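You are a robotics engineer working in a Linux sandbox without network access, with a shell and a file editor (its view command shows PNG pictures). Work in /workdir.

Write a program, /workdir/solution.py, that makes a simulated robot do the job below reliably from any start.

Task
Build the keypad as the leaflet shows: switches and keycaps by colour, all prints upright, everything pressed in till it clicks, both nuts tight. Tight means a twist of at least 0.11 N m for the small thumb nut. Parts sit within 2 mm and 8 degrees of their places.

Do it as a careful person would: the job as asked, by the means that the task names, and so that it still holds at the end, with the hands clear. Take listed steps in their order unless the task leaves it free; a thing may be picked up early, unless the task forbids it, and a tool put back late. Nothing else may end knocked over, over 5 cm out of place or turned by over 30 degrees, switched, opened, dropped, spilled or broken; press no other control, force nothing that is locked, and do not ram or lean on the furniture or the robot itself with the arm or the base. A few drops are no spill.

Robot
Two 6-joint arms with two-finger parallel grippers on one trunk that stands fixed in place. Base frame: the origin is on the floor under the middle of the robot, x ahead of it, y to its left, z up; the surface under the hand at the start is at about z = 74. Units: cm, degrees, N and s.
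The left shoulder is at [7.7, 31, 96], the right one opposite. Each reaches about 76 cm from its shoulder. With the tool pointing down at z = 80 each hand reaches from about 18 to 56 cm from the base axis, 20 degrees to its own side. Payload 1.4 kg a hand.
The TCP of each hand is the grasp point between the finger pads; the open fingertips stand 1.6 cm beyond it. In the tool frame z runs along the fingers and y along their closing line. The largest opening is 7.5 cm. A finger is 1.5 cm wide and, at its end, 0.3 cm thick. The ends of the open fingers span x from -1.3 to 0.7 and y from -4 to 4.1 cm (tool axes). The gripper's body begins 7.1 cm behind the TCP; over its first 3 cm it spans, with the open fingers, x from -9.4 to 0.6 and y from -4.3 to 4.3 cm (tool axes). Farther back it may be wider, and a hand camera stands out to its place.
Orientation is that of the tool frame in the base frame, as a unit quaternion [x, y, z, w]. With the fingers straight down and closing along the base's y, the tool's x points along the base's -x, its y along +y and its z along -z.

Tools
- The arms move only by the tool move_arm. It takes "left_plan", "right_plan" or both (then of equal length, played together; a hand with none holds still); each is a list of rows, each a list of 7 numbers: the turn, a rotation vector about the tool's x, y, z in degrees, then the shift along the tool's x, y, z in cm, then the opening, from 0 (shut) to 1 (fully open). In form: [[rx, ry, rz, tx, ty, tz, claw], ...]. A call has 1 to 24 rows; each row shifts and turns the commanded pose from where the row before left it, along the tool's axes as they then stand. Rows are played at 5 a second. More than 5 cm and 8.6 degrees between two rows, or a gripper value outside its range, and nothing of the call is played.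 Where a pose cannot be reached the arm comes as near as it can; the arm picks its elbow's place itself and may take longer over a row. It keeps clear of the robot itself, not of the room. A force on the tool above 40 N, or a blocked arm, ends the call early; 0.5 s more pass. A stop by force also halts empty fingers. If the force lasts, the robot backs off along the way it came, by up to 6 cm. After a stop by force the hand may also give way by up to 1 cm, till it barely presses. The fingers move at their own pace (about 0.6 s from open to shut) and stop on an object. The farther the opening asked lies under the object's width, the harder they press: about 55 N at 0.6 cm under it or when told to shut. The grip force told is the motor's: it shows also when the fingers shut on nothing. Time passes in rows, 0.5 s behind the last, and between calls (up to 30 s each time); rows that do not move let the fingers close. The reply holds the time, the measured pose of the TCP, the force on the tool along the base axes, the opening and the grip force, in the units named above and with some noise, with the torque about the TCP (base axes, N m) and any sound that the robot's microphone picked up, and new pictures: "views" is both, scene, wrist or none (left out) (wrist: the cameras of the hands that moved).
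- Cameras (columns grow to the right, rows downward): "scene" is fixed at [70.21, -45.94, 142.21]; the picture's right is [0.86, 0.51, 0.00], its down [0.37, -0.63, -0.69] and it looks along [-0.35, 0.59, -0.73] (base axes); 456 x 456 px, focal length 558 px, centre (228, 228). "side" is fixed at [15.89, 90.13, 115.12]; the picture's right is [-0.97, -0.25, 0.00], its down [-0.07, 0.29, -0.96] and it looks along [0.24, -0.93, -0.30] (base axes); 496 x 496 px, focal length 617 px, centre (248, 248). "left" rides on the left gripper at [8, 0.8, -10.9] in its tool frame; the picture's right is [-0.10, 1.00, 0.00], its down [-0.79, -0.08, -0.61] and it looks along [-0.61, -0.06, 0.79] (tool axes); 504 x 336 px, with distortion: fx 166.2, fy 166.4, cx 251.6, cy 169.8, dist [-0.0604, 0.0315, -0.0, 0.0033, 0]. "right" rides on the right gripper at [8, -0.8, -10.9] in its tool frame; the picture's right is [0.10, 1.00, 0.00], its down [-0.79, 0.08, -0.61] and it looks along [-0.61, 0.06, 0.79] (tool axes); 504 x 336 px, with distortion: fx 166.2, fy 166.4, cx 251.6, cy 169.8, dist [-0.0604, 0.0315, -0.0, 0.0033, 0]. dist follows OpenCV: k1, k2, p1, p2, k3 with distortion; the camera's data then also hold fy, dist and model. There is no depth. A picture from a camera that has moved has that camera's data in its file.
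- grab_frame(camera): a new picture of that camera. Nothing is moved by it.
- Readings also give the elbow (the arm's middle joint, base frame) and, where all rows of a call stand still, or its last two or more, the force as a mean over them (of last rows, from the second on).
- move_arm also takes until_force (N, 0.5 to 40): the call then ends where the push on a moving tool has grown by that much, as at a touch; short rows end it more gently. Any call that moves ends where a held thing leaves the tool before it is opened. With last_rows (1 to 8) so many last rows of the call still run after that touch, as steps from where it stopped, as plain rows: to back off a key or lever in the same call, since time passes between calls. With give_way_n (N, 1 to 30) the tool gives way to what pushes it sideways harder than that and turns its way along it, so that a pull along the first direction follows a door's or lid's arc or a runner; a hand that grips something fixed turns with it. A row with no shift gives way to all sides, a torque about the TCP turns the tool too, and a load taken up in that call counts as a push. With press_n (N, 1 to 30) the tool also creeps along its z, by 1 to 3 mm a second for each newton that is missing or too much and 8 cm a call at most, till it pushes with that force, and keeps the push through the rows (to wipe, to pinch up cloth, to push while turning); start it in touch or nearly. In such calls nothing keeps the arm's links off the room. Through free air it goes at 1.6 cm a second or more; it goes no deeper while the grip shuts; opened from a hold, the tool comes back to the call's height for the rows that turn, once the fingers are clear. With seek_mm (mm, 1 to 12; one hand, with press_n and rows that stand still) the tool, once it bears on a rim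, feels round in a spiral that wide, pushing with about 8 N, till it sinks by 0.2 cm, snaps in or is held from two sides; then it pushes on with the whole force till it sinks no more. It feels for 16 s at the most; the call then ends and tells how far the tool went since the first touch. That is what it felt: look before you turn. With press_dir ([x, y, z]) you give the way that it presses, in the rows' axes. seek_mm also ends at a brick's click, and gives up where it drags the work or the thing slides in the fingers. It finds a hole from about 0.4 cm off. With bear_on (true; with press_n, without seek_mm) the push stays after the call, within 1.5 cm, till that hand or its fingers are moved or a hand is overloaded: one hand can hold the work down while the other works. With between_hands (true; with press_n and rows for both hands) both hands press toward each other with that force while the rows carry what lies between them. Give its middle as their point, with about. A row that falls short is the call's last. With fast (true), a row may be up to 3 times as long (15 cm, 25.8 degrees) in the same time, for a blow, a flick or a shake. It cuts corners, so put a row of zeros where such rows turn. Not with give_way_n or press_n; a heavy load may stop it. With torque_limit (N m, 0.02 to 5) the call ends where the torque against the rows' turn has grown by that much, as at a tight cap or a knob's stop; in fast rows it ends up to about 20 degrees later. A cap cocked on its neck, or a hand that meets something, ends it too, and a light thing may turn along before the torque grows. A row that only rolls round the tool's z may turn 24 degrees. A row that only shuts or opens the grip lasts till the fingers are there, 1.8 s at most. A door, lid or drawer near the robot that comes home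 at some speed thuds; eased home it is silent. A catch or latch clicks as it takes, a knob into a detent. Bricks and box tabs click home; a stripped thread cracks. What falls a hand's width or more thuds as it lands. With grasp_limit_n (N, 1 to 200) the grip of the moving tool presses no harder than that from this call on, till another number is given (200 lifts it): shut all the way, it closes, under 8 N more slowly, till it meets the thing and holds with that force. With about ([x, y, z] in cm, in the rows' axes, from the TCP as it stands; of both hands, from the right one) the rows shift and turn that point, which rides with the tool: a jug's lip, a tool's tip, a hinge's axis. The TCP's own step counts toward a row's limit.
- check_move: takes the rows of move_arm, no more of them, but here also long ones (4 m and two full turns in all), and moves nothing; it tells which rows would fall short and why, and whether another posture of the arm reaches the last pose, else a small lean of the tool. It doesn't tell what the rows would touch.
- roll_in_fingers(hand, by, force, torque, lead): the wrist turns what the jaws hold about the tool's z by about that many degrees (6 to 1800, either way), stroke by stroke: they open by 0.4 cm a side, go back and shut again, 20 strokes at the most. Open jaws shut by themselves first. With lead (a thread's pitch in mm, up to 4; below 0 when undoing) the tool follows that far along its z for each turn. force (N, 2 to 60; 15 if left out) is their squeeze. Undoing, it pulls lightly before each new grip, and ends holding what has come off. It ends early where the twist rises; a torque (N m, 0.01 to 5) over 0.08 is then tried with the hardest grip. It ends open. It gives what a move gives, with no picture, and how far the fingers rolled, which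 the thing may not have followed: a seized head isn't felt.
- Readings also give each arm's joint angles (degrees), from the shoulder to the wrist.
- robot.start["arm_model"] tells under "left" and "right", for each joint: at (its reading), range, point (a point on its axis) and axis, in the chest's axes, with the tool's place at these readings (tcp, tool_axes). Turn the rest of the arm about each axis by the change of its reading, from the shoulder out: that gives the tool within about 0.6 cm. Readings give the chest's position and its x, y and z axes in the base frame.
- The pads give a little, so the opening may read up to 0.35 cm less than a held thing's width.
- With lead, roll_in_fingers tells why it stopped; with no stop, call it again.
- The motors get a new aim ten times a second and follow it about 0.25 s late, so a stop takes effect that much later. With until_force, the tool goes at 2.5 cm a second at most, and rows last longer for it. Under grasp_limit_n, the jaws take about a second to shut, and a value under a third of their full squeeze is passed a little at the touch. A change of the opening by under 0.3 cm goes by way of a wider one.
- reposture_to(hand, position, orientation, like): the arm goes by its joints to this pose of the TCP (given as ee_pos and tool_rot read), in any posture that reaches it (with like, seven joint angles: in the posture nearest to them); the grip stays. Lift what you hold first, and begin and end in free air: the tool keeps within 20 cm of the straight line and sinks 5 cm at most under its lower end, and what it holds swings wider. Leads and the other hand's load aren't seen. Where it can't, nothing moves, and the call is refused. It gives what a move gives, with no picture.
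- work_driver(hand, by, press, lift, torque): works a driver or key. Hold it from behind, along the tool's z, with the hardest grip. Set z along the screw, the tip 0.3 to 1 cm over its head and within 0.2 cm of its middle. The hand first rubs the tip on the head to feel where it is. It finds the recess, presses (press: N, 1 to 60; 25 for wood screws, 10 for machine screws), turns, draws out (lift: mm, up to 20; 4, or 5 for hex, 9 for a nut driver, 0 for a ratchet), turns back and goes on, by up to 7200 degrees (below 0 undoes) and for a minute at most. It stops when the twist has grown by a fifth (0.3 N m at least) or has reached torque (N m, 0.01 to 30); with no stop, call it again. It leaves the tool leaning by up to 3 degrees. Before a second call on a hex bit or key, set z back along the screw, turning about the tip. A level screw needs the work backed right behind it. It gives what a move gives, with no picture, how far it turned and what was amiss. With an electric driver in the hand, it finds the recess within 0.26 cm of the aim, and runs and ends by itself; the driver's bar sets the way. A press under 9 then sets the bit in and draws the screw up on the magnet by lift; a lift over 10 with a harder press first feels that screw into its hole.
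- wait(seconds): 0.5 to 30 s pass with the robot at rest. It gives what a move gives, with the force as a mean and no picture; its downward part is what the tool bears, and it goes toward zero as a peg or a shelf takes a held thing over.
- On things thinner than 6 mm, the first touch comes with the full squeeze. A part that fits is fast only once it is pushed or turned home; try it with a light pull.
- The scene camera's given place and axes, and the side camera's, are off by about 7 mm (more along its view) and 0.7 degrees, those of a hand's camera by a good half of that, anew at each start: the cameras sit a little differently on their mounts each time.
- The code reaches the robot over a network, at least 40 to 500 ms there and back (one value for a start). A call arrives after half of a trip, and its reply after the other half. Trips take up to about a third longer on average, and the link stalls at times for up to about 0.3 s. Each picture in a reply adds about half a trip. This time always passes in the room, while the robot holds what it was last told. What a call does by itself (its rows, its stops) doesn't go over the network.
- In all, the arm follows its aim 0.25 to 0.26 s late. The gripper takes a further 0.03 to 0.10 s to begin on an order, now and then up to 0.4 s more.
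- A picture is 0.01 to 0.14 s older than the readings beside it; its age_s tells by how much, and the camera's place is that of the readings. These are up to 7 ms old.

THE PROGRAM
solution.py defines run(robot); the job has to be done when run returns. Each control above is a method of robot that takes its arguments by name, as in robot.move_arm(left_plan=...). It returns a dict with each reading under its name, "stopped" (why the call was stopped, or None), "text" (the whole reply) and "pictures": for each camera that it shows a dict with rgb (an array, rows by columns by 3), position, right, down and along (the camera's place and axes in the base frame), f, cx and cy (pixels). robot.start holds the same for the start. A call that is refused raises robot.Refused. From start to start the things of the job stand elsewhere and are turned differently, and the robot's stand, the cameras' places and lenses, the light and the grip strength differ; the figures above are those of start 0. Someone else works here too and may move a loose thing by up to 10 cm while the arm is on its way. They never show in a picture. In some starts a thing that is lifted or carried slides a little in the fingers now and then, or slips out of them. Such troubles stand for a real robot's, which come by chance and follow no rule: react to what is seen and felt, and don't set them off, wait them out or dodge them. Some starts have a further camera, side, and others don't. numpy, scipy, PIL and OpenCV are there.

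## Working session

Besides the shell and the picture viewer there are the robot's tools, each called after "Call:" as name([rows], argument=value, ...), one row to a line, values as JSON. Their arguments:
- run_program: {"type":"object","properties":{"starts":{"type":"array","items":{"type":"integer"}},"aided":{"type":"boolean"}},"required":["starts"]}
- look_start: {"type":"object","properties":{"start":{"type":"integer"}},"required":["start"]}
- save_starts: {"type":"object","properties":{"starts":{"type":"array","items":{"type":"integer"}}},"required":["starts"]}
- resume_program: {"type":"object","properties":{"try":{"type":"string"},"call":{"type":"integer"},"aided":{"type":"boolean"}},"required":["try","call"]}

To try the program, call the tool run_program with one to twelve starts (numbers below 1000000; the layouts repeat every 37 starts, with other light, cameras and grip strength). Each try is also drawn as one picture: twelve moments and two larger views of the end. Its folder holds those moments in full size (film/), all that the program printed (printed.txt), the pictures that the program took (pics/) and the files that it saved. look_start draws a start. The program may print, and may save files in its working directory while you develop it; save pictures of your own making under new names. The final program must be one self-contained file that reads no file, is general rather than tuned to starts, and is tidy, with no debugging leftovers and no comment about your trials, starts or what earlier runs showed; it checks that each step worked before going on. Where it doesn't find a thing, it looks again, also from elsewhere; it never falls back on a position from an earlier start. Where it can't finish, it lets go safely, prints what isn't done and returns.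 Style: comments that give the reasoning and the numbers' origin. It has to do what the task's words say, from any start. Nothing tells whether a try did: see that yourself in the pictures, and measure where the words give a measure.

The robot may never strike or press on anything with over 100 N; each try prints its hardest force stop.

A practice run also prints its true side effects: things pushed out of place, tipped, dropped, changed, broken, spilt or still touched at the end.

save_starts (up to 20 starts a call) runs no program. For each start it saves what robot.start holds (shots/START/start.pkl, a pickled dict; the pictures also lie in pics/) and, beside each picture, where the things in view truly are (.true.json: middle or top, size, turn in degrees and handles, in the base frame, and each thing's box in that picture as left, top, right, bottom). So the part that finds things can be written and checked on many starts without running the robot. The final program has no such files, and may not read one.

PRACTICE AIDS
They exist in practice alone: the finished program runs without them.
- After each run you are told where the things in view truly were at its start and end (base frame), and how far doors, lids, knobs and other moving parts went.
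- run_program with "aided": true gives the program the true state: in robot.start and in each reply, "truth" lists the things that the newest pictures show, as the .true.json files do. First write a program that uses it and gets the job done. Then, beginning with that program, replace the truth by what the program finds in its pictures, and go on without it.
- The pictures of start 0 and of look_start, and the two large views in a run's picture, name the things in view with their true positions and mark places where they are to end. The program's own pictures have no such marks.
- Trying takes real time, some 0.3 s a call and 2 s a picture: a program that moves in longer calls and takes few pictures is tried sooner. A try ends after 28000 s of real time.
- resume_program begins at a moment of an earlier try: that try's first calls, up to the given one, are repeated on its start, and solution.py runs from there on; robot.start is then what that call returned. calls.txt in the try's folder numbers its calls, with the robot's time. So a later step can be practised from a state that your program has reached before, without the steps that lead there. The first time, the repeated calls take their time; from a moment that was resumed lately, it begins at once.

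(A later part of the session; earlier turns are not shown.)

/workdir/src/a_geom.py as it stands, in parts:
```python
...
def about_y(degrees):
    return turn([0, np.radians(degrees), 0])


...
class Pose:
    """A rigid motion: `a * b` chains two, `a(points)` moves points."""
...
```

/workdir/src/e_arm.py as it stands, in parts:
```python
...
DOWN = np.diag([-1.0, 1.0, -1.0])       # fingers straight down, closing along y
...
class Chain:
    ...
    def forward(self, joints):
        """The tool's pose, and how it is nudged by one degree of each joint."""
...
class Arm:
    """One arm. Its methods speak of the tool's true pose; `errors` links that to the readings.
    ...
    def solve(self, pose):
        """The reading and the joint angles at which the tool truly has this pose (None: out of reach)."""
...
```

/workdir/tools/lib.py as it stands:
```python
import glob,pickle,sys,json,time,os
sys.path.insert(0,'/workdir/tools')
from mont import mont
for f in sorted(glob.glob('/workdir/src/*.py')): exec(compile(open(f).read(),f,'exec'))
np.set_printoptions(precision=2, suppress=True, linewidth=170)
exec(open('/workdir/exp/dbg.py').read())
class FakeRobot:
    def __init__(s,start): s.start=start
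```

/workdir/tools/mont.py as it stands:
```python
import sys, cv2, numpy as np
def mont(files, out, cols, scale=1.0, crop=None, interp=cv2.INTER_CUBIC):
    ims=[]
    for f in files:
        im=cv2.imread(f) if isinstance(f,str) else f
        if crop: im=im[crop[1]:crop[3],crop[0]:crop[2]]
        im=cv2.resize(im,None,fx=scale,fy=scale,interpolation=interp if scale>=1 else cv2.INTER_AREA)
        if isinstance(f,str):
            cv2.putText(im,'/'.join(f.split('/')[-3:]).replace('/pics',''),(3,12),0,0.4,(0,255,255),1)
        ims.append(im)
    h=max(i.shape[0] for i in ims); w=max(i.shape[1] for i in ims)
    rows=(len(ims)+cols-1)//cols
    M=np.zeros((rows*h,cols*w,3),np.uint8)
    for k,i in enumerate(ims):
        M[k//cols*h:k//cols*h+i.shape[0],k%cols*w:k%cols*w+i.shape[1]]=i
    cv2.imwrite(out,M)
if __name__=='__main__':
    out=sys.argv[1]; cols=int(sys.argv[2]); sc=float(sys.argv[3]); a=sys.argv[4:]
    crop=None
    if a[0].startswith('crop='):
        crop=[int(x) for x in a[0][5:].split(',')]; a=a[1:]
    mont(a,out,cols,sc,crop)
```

View /workdir/v/a.png

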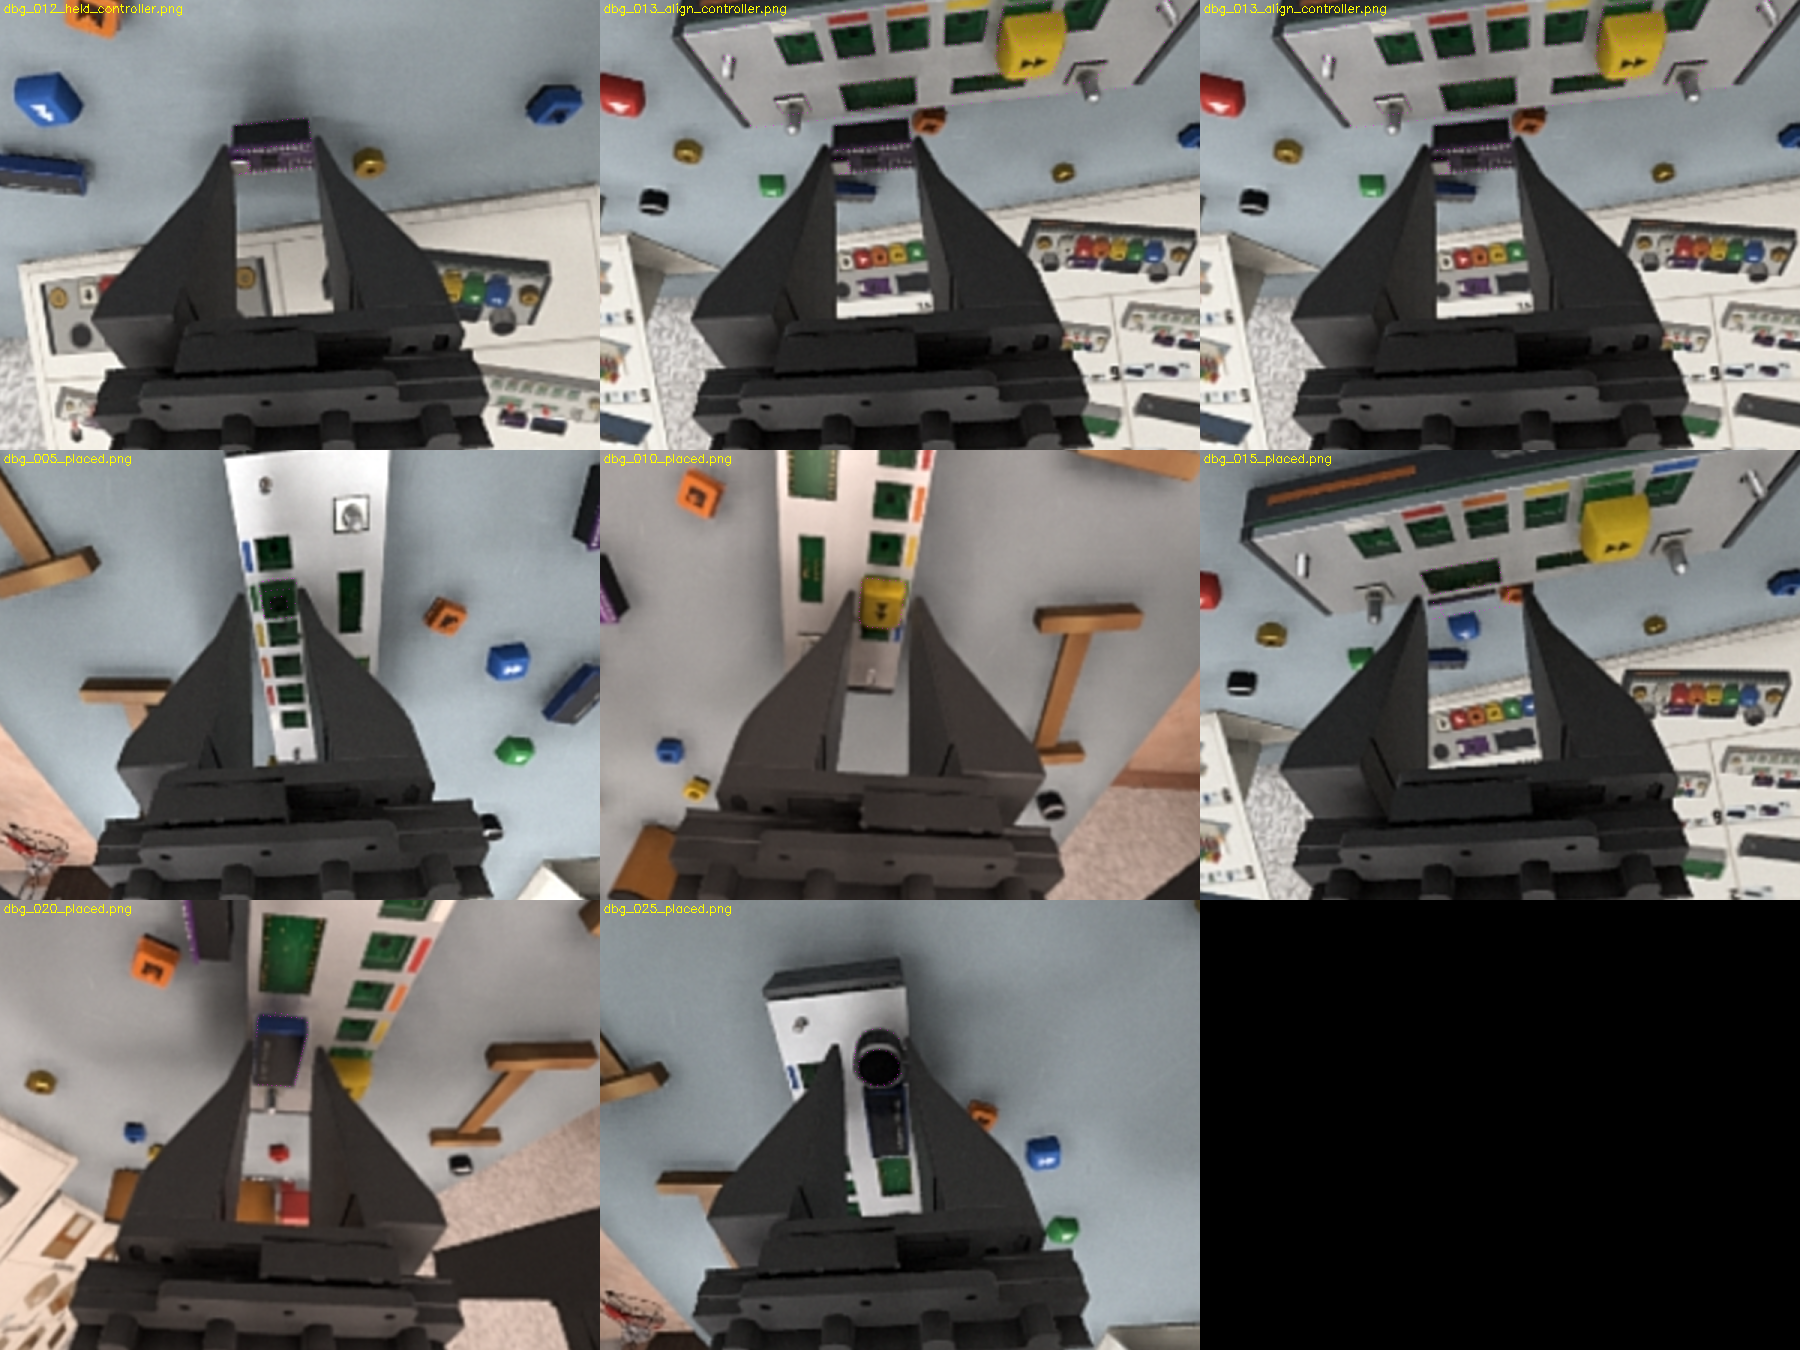

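```bash
cd /workdir
cat > tools/an15.py <<'E'
import pickle,numpy as np,sys,re
np.set_printoptions(precision=2,suppress=True,linewidth=170,floatmode='fixed',sign=' ')
for k,arm in((15,'left'),(8,'right')):
    O=pickle.load(open(f'/workdir/runs/015_start{k}/out.pkl','rb')); q0=O[0][2]
    J=[np.array(eval(l.split(':')[1]))[[0,1,3,4,5,6]] for l in open(f'/workdir/runs/015_start{k}/texts.txt') if l.startswith(arm+'_joint angles')]
    b=np.radians(-q0[0] if arm=='left' else q0[0]); R=np.array([[np.cos(b),np.sin(b),0],[-np.sin(b),np.cos(b),0],[0,0,1]])
    for i,o in enumerate(O):
        if (i>=75 and k==15 and (i<90 or i>=99)) or (k==8 and (51<=i<64 or 99<=i<112)): print(f'{o[0]:7}',o[1]-q0,J[i]-J[0],R@(o[6]-O[0][6]))
E
python tools/an15.py
```

```text
centre  [ 0.13 -0.44 -0.01  0.02  0.21 -0.03] [ 0.20 -0.10 -0.10  0.10  0.10  0.10] [ 0.01 -0.00  0.11]
ramp0   [ 0.23 -0.44 -0.02  0.02  0.21 -0.03] [ 0.20 -0.10 -0.10  0.10  0.10  0.10] [ 0.02 -0.05  0.10]
ramp0   [ 0.33 -0.44 -0.02  0.02  0.22 -0.03] [ 0.40 -0.10 -0.10  0.00  0.10  0.30] [ 0.01 -0.19  0.07]
ramp0   [ 0.43 -0.44 -0.01  0.02  0.21 -0.03] [ 0.40 -0.10  0.00  0.00  0.10  0.00] [-0.01 -0.18  0.08]
ramp0   [ 0.53 -0.45 -0.01  0.02  0.21 -0.03] [ 0.40 -0.10  0.20 -0.10  0.10  0.10] [-0.05 -0.19 -0.02]
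ramp0   [ 0.63 -0.44 -0.01  0.02  0.21 -0.03] [ 0.70 -0.10  0.20 -0.10  0.10  0.10] [-0.04 -0.39 -0.03]
ramp0   [ 0.73 -0.44 -0.01  0.02  0.21 -0.03] [ 0.70 -0.10  0.20  0.00  0.10  0.10] [-0.06 -0.38 -0.03]
ramp0   [ 0.83 -0.44 -0.01  0.02  0.21 -0.03] [ 0.80 -0.10  0.20  0.00  0.10  0.00] [-0.07 -0.43 -0.01]
ramp0   [ 0.93 -0.44 -0.01  0.02  0.21 -0.03] [ 0.90 -0.10  0.10  0.00  0.10  0.10] [-0.05 -0.55  0.02]
ramp0   [ 1.03 -0.44 -0.01  0.02  0.21 -0.03] [ 1.00 -0.10  0.10  0.00  0.10  0.10] [-0.05 -0.61  0.03]
ramp0   [ 1.13 -0.44 -0.01  0.02  0.22 -0.03] [ 1.20 -0.20  0.10  0.00  0.10  0.00] [-0.03 -0.71  0.02]
ramp0   [ 1.03 -0.44 -0.01  0.02  0.22 -0.03] [ 1.20 -0.10  0.10  0.00  0.10  0.10] [-0.04 -0.71  0.02]
ramp0   [ 0.93 -0.44 -0.01  0.02  0.22 -0.03] [ 1.10 -0.20  0.10  0.00  0.10  0.10] [-0.03 -0.66  0.02]
ramp0   [ 0.83 -0.44 -0.01  0.02  0.22 -0.03] [ 1.00 -0.20  0.10  0.00  0.10  0.00] [-0.03 -0.59  0.04]
ramp0   [ 0.73 -0.44 -0.01  0.02  0.21 -0.03] [ 0.90 -0.20  0.10  0.00  0.10  0.00] [-0.05 -0.51  0.04]
centre  [ 0.01 -0.37  0.04  0.24  0.25  0.01] [ 0.10 -0.10  0.10  0.50  0.10  0.00] [-0.28  0.01  0.06]
ramp1   [ 0.01 -0.17  0.03  0.24  0.25  0.01] [ 0.10 -0.10  0.10  0.50  0.10  0.10] [-0.26  0.00  0.06]
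ramp1   [ 0.01  0.03  0.04  0.24  0.25  0.01] [ 0.10 -0.10  0.10  0.30  0.10  0.00] [-0.17  0.03  0.06]
ramp1   [ 0.01  0.22  0.04  0.24  0.25  0.01] [ 0.20 -0.10  0.10  0.30  0.10  0.00] [-0.15 -0.02  0.07]
ramp1   [ 0.01  0.43  0.04  0.24  0.25  0.01] [ 0.20 -0.10  0.00  0.50  0.10  0.00] [-0.22 -0.05  0.07]
ramp1   [ 0.01  0.63  0.04  0.24  0.25  0.01] [ 0.20 -0.10  0.00  0.40  0.10  0.00] [-0.20 -0.06  0.04]
ramp1   [ 0.01  0.83  0.04  0.24  0.25  0.01] [ 0.20 -0.10  0.10  0.20  0.10  0.10] [-0.16 -0.04  0.01]
ramp1   [ 0.01  1.03  0.04  0.24  0.25  0.01] [ 0.20  0.50  0.00  0.40  0.10  0.00] [-0.29 -0.04 -0.32]
ramp1   [ 0.01  1.23  0.04  0.24  0.25  0.01] [ 0.10  0.60  0.00  0.40  0.10  0.00] [-0.32 -0.02 -0.39]
ramp1   [ 0.01  1.43  0.04  0.24  0.25  0.01] [ 0.10  0.70  0.00  0.30  0.10  0.00] [-0.28  0.01 -0.42]
ramp1   [ 0.01  1.62  0.04  0.24  0.25  0.01] [ 0.10  1.20 -0.10  0.40  0.10  0.00] [-0.40 -0.01 -0.73]
ramp1   [ 0.01  1.43  0.04  0.24  0.25  0.01] [ 0.10  1.20 -0.10  0.30  0.10  0.00] [-0.30  0.01 -0.77]
ramp1   [ 0.01  1.23  0.04  0.24  0.25  0.01] [ 0.10  1.20 -0.10  0.40  0.10  0.00] [-0.36  0.01 -0.76]
ramp1   [ 0.01  1.03  0.04  0.24  0.25  0.01] [ 0.10  1.20 -0.10  0.20  0.20  0.00] [-0.24 -0.01 -0.72]
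ramp1   [ 0.01  0.83  0.04  0.24  0.25  0.01] [ 0.20  1.20 -0.10  0.40  0.10  0.00] [-0.30 -0.01 -0.72]
ramp1   [ 0.01  0.63  0.03  0.24  0.25  0.01] [ 0.10  1.20 -0.20  0.40  0.10  0.00] [-0.28  0.02 -0.69]
ramp1   [ 0.01  0.43  0.04  0.24  0.25  0.01] [ 0.30  1.20 -0.30  0.60  0.10  0.10] [-0.30 -0.07 -0.62]
ramp1   [ 0.01  0.23  0.04  0.24  0.25  0.01] [ 0.20  1.00 -0.30  0.40  0.20  0.00] [-0.23 -0.04 -0.56]
ramp1   [ 0.01  0.03  0.04  0.24  0.25  0.01] [ 0.20  1.00 -0.30  0.50  0.20  0.00] [-0.26 -0.06 -0.56]
ramp1   [ 0.01 -0.18  0.04  0.24  0.25  0.01] [ 0.20  0.60 -0.20  0.40  0.20  0.00] [-0.18 -0.02 -0.28]
ramp1   [ 0.01 -0.37  0.04  0.24  0.25  0.01] [ 0.30  0.20  0.10  0.10  0.20  0.10] [-0.19 -0.09 -0.16]
ramp1   [ 0.01 -0.57  0.04  0.24  0.25  0.01] [ 0.20  0.20  0.10  0.20  0.20  0.00] [-0.19 -0.02 -0.17]
ramp1   [ 0.01 -0.77  0.04  0.24  0.25  0.01] [ 0.20  0.10  0.10  0.20  0.20  0.00] [-0.17  0.00 -0.10]
ramp1   [ 0.01 -0.97  0.04  0.24  0.25  0.01] [ 0.20  0.00  0.10  0.30  0.20  0.00] [-0.20  0.01 -0.07]
centre  [-0.05 -0.15 -0.18  0.28 -0.21 -0.05] [ 0.00  0.10  0.00  0.20 -0.30  0.00] [-0.04  0.02 -0.02]
ramp3   [-0.05 -0.15 -0.18  0.38 -0.21 -0.05] [ 0.00  0.10  0.00  0.10 -0.30  0.00] [-0.03 -0.01 -0.02]
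ramp3   [-0.05 -0.15 -0.17  0.48 -0.21 -0.05] [ 0.00  0.10  0.00  0.10 -0.30  0.00] [-0.04 -0.02 -0.03]
ramp3   [-0.05 -0.16 -0.17  0.57 -0.21 -0.05] [-0.10  0.10  0.00  0.20 -0.20  0.00] [-0.07 -0.04 -0.03]
ramp3   [-0.05 -0.16 -0.17  0.67 -0.21 -0.05] [ 0.00  0.10  0.10  0.20 -0.20  0.00] [-0.16  0.02 -0.06]
ramp3   [-0.05 -0.16 -0.17  0.77 -0.21 -0.05] [ 0.10  0.00  0.10  0.30 -0.20  0.00] [-0.16  0.09 -0.05]
ramp3   [-0.05 -0.16 -0.17  0.87 -0.21 -0.05] [ 0.10  0.00  0.10  0.30 -0.20  0.00] [-0.16  0.09 -0.06]
ramp3   [-0.05 -0.16 -0.17  0.97 -0.21 -0.05] [ 0.10  0.00  0.10  0.30 -0.20  0.00] [-0.16  0.09 -0.06]
ramp3   [-0.05 -0.16 -0.17  1.07 -0.21 -0.05] [ 0.10  0.00  0.10  0.30 -0.20  0.00] [-0.16  0.09 -0.06]
ramp3   [-0.05 -0.15 -0.17  1.18 -0.21 -0.05] [ 0.10  0.10  0.00  0.90 -0.20  0.00] [-0.39  0.08  0.01]
ramp3   [-0.05 -0.15 -0.17  1.28 -0.21 -0.05] [ 0.10  0.10  0.00  1.00 -0.30  0.00] [-0.39  0.06  0.00]
ramp3   [-0.05 -0.15 -0.17  1.18 -0.21 -0.05] [ 0.10  0.10  0.00  0.90 -0.20  0.00] [-0.39  0.07  0.00]
ramp3   [-0.05 -0.15 -0.17  1.08 -0.21 -0.05] [ 0.10  0.10  0.00  1.00 -0.20  0.00] [-0.41  0.07  0.00]
centre  [-0.18 -0.35 -0.25 -0.02 -0.26  0.15] [ 0.00  0.00 -0.30  0.00 -0.30  0.00] [ 0.13  0.03  0.12]
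ramp1   [-0.18 -0.14 -0.25 -0.02 -0.26  0.15] [ 0.10  0.00 -0.20 -0.10 -0.20  0.00] [ 0.18  0.07  0.04]
ramp1   [-0.18  0.05 -0.25 -0.02 -0.26  0.15] [ 0.10  0.00 -0.20 -0.20 -0.30  0.00] [ 0.21  0.09  0.03]
ramp1   [-0.18  0.25 -0.25 -0.03 -0.26  0.15] [ 0.00  0.00  0.00 -0.50 -0.30  0.00] [ 0.19  0.04 -0.05]
ramp1   [-0.18  0.45 -0.25 -0.03 -0.26  0.15] [ 0.10  0.00  0.00 -0.30 -0.20  0.00] [ 0.15  0.08 -0.04]
ramp1   [-0.18  0.65 -0.25 -0.02 -0.26  0.15] [ 0.10  0.10  0.00 -0.30 -0.30  0.00] [ 0.13  0.12 -0.07]
ramp1   [-0.18  0.85 -0.25 -0.02 -0.26  0.15] [ 0.00  0.00  0.00 -0.30 -0.40  0.00] [ 0.13  0.05 -0.07]
ramp1   [-0.18  1.05 -0.25 -0.02 -0.26  0.15] [-0.10  0.50  0.00  0.00 -0.40  0.00] [-0.08 -0.01 -0.33]
ramp1   [-0.18  1.25 -0.25 -0.02 -0.26  0.15] [-0.10  0.50  0.00 -0.20 -0.40  0.00] [-0.02  0.02 -0.37]
ramp1   [-0.18  1.45 -0.25 -0.02 -0.26  0.15] [-0.10  0.50  0.20 -0.30 -0.40  0.00] [-0.06  0.01 -0.44]
ramp1   [-0.18  1.65 -0.25 -0.02 -0.26  0.15] [-0.10  1.00  0.10  0.10 -0.40  0.00] [-0.26  0.00 -0.70]
ramp1   [-0.18  1.45 -0.25 -0.03 -0.26  0.15] [-0.10  1.00  0.10 -0.10 -0.40  0.00] [-0.20 -0.00 -0.69]
ramp1   [-0.18  1.25 -0.25 -0.03 -0.26  0.15] [ 0.00  1.00  0.10 -0.10 -0.40  0.00] [-0.20  0.04 -0.68]
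```

```bash
cd /workdir; cat > tools/an14c.py <<'E'
exec(open('/workdir/tools/lib.py').read())
for k in(15,8):
    st=pickle.load(open(f'shots/{k}/start.pkl','rb'))
    O=pickle.load(open(f'/workdir/runs/014_start{k}/out.pkl','rb'))
    for n in('left','right'):
        a=Arm(FakeRobot(st),n); P=[o for o in O if o[0]=='press' and o[1]==n]
        if not P: continue
        lag=np.array([o[3] for o in P]); tau=np.array([-np.degrees(a.chain.forward(o[2])[1]).T@np.r_[o[5],o[4]/100] for o in P])
        print(k,n)
        for j in range(6):
            A=np.c_[np.radians(lag[:,j]),np.ones(len(P))]; c=np.linalg.lstsq(A,tau[:,j],rcond=None)[0]; print('  j',j+1,c,'res',np.std(A@c-tau[:,j]).round(3),'range',tau[:,j].min().round(2),tau[:,j].max().round(2))
K=np.array([80,80,80,10,10,10.])
for d in(25,32,38,43,46):
  for lean in(0,24):
    q=a.solve(Pose([7.7+d+lean*.35,-30,78],about_y(-lean)@DOWN))[1]; J=np.degrees(a.chain.forward(q)[1]); J[3:]/=100; C=J@np.diag(1/K)@J.T
    print(d,lean,'per N down: rot deg',np.degrees(-C[:3,5]),'cm',-C[3:,5]*100,'cm/N',np.diag(C)[3:]*100)
E
python tools/an14c.py
```

```text
15 left
  j 1 [60.83 -0.03] res 0.174 range -1.31 0.35
  j 2 [68.77  0.84] res 0.901 range 2.11 8.05
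  j 3 [51.96  0.74] res 0.518 range 0.88 3.54
  j 4 [12.5   0.26] res 0.388 range -1.5 -0.07
  j 5 [10.99 -0.  ] res 0.081 range -0.29 0.16
  j 6 [ 5.33 -0.02] res 0.05 range -0.17 0.07
15 right
  j 1 [69.21 -0.18] res 0.164 range -1.51 0.32
  j 2 [72.61  0.32] res 0.805 range 1.97 7.48
  j 3 [53.92  0.69] res 0.417 range 0.62 3.32
  j 4 [13.4   0.16] res 0.307 range -1.84 -0.23
  j 5 [9.75 0.03] res 0.092 range -0.25 0.2
  j 6 [ 7.98 -0.05] res 0.055 range -0.22 0.05
8 left
  j 1 [65.46 -0.11] res 0.235 range -1.31 0.37
  j 2 [78.52  0.06] res 0.714 range 1.87 8.85
  j 3 [63.6   0.52] res 0.518 range 0.64 3.94
  j 4 [ 7.64 -0.03] res 0.315 range -1.24 -0.12
  j 5 [5.16 0.03] res 0.109 range -0.26 0.21
  j 6 [ 4.06 -0.04] res 0.047 range -0.18 0.06
25 0 per N down: rot deg [0.   0.02 0.  ] cm [-0.02  0.   -0.12] cm/N [0.84 0.39 0.12]
25 24 per N down: rot deg [0.   0.73 0.  ] cm [-0.33  0.   -0.24] cm/N [0.83 0.45 0.24]
32 0 per N down: rot deg [0.   0.09 0.  ] cm [-0.04  0.   -0.18] cm/N [0.81 0.44 0.18]
32 24 per N down: rot deg [0.  0.8 0. ] cm [-0.35  0.   -0.31] cm/N [0.8  0.52 0.31]
38 0 per N down: rot deg [0.   0.15 0.  ] cm [-0.06  0.   -0.24] cm/N [0.78 0.49 0.24]
38 24 per N down: rot deg [0.   0.86 0.  ] cm [-0.37  0.   -0.39] cm/N [0.77 0.59 0.39]
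43 0 per N down: rot deg [0.  0.2 0. ] cm [-0.07  0.   -0.3 ] cm/N [0.74 0.55 0.3 ]
43 24 per N down: rot deg [0.   0.91 0.  ] cm [-0.37  0.   -0.47] cm/N [0.74 0.65 0.47]
46 0 per N down: rot deg [0.   0.22 0.  ] cm [-0.07  0.   -0.33] cm/N [0.71 0.58 0.33]
46 24 per N down: rot deg [0.   0.93 0.  ] cm [-0.37  0.   -0.51] cm/N [0.71 0.69 0.51]
```

```bash
cd /workdir
grep -E "roll_in|TRUTH|press" runs/009_start15/log.txt | cut -c1-700; grep -E "down|press|TRUTH|placed|aligned" runs/008_start15/log.txt | cut -c1-170
```

```text
  press n 44 t 148.40 stop None F [-0.3 -0.6  2.2] w 1.46 rel (array([0.14, 0.02, 0.16]), 0.0, 0.4) []
  TRUTH [('keypad base', [41.0, -2.2, 75.7], -90.0, 0, [74.0, 77.3]), ('small thumb nut', [56.5, 7.9, 74.5], -74.0, 0, [74.0, 75.1]), ('small thumb nut', [39.5, -9.6, 77.4], 113.0, 0, [76.9, 78.0])]
  roll_in_fingers {'by': 720, 'lead': 0.7, 'torque': 0.14} n 47 t 226.40 stop the grip shut on nothing [40.39 -8.57 78.89 yaw -67.0 tilt 178.4] q [ 36.6  44.5  88.   50.9  87.9 -75.6] w 4.17 F [1.9 0.2 1.6] [0.04, -0.1, 0.01] ['fingers rolled: 460.0', 'strokes: 4']
  TRUTH [('keypad base', [41.0, -2.2, 75.7], -90.0, 0, [74.0, 77.3]), ('small thumb nut', [56.5, 7.9, 74.5], -74.0, 0, [74.0, 75.1]), ('small thumb nut', [39.5, -9.6, 77.3], -2.0, 0, [76.8, 77.9])]
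  roll_in_fingers {'by': 720, 'lead': 0.7, 'torque': 0.14} n 50 t 229.00 stop the jaws are shut, and hold nothing [40.37 -8.58 78.93 yaw -67.3 tilt 179.2] q [ 36.7  43.7  89.3  49.5  88.1 -75.3] w 4.11 F [1.7 1.4 1.9] [0.07, -0.18, 0.01] ['fingers rolled: 0.0', 'strokes: 0']
  TRUTH [('keypad base', [41.0, -2.2, 75.7], -90.0, 0, [74.0, 77.3]), ('small thumb nut', [56.5, 7.9, 74.5], -74.0, 0, [74.0, 75.1]), ('small thumb nut', [39.4, -9.6, 77.3], -2.0, 0, [76.8, 77.9])]
  roll_in_fingers {'by': 720, 'lead': 0.7, 'torque': 0.14} n 53 t 231.70 stop the jaws are shut, and hold nothing [40.33 -8.58 78.97 yaw -67.3 tilt 179.3] q [ 36.8  42.7  91.   47.8  88.2 -75.3] w 4.08 F [1.9 1.9 1.5] [0.04, -0.15, 0.02] ['fingers rolled: 0.0', 'strokes: 0']
  TRUTH [('keypad base', [41.0, -2.2, 75.7], -90.0, 0, [74.0, 77.3]), ('small thumb nut', [56.5, 7.9, 74.5], -74.0, 0, [74.0, 75.1]), ('small thumb nut', [39.4, -9.6, 77.3], -2.0, 0, [76.8, 77.9])]
  roll_in_fingers {'by': 720, 'lead': 0.7, 'torque': 0.14} n 56 t 234.40 stop the jaws are shut, and hold nothing [40.31 -8.58 79.00 yaw -67.3 tilt 179.0] q [ 36.9  42.3  91.7  47.   88.4 -75.2] w 4.06 F [0.2 0.1 1. ] [0.12, -0.16, 0.07] ['fingers rolled: 0.0', 'strokes: 0']
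  TRUTH [('keypad base', [41.0, -2.2, 75.7], -90.0, 0, [74.0, 77.3]), ('small thumb nut', [56.5, 7.9, 74.5], -74.0, 0, [74.0, 75.1]), ('small thumb nut', [39.4, -9.6, 77.3], -2.0, 0, [76.8, 77.9])]
  roll_in_fingers {'by': 720, 'lead': 0.7, 'torque': 0.14} n 59 t 237.20 stop the jaws are shut, and hold nothing [40.30 -8.58 79.03 yaw -67.3 tilt 178.5] q [ 36.9  41.8  92.5  46.1  88.4 -75.1] w 4.05 F [1.6 0.2 1.1] [0.03, -0.1, 0.03] ['fingers rolled: 0.0', 'strokes: 0']
  TRUTH [('keypad base', [41.0, -2.2, 75.7], -90.0, 0, [74.0, 77.3]), ('small thumb nut', [56.5, 7.9, 74.5], -74.0, 0, [74.0, 75.1]), ('small thumb nut', [39.4, -9.6, 77.3], -3.0, 0, [76.8, 77.9])]
  aligned n 37 t 32.50 stop None F [ 0.6 -1.4  0. ] w 5.49 rel (array([0.02, 0.03, 1.99]), -0.1, 0.2) []
  down n 38 t 33.70 stop None F [-0.8  0.7  0.7] w 5.49 rel (array([-0.08, -0.01,  1.78]), 0.1, 0.3) []
  down n 39 t 34.60 stop None F [-0.9  0.7 -0.1] w 5.49 rel (array([-0.07,  0.01,  1.77]), 0.1, 0.2) []
  down n 40 t 35.50 stop None F [-1.5  0.7  0.9] w 5.49 rel (array([ 0.11, -0.05,  1.71]), -0.1, 0.2) []
  down n 41 t 36.30 stop None F [-0.2  0.4  1.1] w 5.49 rel (array([ 0.09, -0.  ,  1.71]), 0.0, 0.1) []
  down n 42 t 37.20 stop None F [-1.2  1.5  2.3] w 5.49 rel (array([ 0.11, -0.01,  1.69]), 0.0, 0.3) []
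  down n 43 t 38.00 stop None F [-2.4  1.6  1.1] w 5.49 rel (array([0.03, 0.05, 1.64]), 0.1, 0.1) []
  down n 44 t 38.90 stop None F [-0.8  1.   2.2] w 5.49 rel (array([0.1 , 0.02, 1.63]), 0.0, 0.3) []
  down n 45 t 39.80 stop None F [-1.7  2.5  3.2] w 5.49 rel (array([0.11, 0.01, 1.61]), 0.0, 0.3) []
  down n 46 t 40.70 stop None F [-0.7 -0.6  3.9] w 5.49 rel (array([0.01, 0.1 , 1.62]), 0.2, 0.3) []
  down n 47 t 41.50 stop None F [-0.1  0.2  4.1] w 5.49 rel (array([0.05, 0.06, 1.62]), 0.2, 0.4) []
  down n 48 t 42.40 stop None F [-2.5  1.2  4.1] w 5.49 rel (array([0.05, 0.06, 1.61]), 0.2, 0.1) []
  down n 49 t 43.20 stop None F [-0.1 -0.9  6. ] w 5.49 rel (array([0.06, 0.05, 1.6 ]), 0.2, 0.1) []
  down n 50 t 44.10 stop None F [ 0.4 -0.1  6.8] w 5.49 rel (array([0.04, 0.05, 1.56]), 0.2, 0.1) []
  down n 51 t 45.00 stop None F [-0.6  1.3  4.1] w 5.49 rel (array([ 0.11, -0.01,  1.09]), 0.0, 0.4) []
  press n 53 t 47.50 stop None F [-1.2  0.8 10.1] w 5.49 rel (array([ 0.1 , -0.04,  0.94]), 0.0, 0.3) []
  TRUTH [('keypad base', [41.0, -2.2, 75.7], -90.0, 0, [74.0, 77.3]), ('keypad circuit board', [41.1, -2.1, 77.7], -90.0, 5, [75.8, 79.5])]
placed [0.10 0.09 1.61 yaw 1.2 tilt 3.1] 0.44
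  aligned n 98 t 87.40 stop None F [-1.6 -2.  -0.8] w 5.53 rel (array([ 0.03, -0.09,  2.24]), 0.0, 0.3) []
  down n 99 t 88.60 stop None F [ 2.   1.2 -1.4] w 5.53 rel (array([-0.04,  0.  ,  2.12]), 0.1, 0.1) []
  down n 100 t 89.40 stop None F [ 1.1  0.8 -0.9] w 5.53 rel (array([-0.03,  0.01,  2.08]), 0.1, 0.2) []
  down n 101 t 90.30 stop None F [ 0.4  1.3 -1.2] w 5.53 rel (array([-0.08,  0.09,  2.05]), 0.1, 0.4) []
  down n 102 t 91.20 stop None F [-0.8 -1.3 -1.1] w 5.53 rel (array([0.  , 0.  , 2.04]), -0.2, 0.1) []
  down n 103 t 92.00 stop None F [-2. -2.  0.] w 5.53 rel (array([-0.04,  0.03,  1.99]), -0.2, 0.2) []
  down n 104 t 92.90 stop None F [-0.5 -0.5 -0.7] w 5.53 rel (array([-0.14,  0.03,  1.88]), -0.0, 0.3) []
  down n 105 t 93.80 stop None F [ 0.7 -0.2 -0.3] w 5.53 rel (array([-0.05,  0.06,  1.71]), -0.2, 0.3) []
  down n 106 t 94.60 stop None F [-1.1 -0.3 -1.1] w 5.53 rel (array([ 0.03, -0.05,  1.31]), -0.2, 0.1) []
  down n 107 t 95.50 stop None F [-0.8 -1.1 -1.5] w 5.53 rel (array([ 0.04, -0.04,  1.04]), -0.2, 0.3) []
  down n 108 t 96.40 stop None F [-1.1 -1.5  0.1] w 5.53 rel (array([ 0.01, -0.02,  0.77]), 0.1, 0.4) []
  down n 109 t 97.20 stop None F [ 0.  -0.5  0. ] w 5.53 rel (array([-0.08,  0.02,  0.7 ]), 0.0, 0.1) []
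  down n 110 t 98.10 stop None F [ 0.7 -0.4 -0.7] w 5.53 rel (array([-0.05, -0.02,  0.5 ]), 0.0, 0.0) []
  down n 111 t 99.00 stop None F [ 0.6  0.  -1.4] w 5.53 rel (array([-0.02,  0.04,  0.35]), 0.1, 0.1) []
  down n 112 t 99.80 stop None F [ 0.7  1.2 -0.2] w 5.53 rel (array([-0.03,  0.1 ,  0.29]), 0.1, 0.2) []
  press n 114 t 102.40 stop None F [0.7 2.6 9.2] w 5.53 rel (array([-0.03,  0.1 ,  0.2 ]), -0.1, 0.3) []
  TRUTH [('keypad base', [41.0, -2.2, 75.7], -90.0, 0, [74.0, 77.3]), ('switch plate', [41.1, -2.2, 76.2], -90.0, 0, [76.0, 76.5])]
placed [-0.16 -0.02 1.96 yaw -0.0 tilt 0.5] 0.92
```

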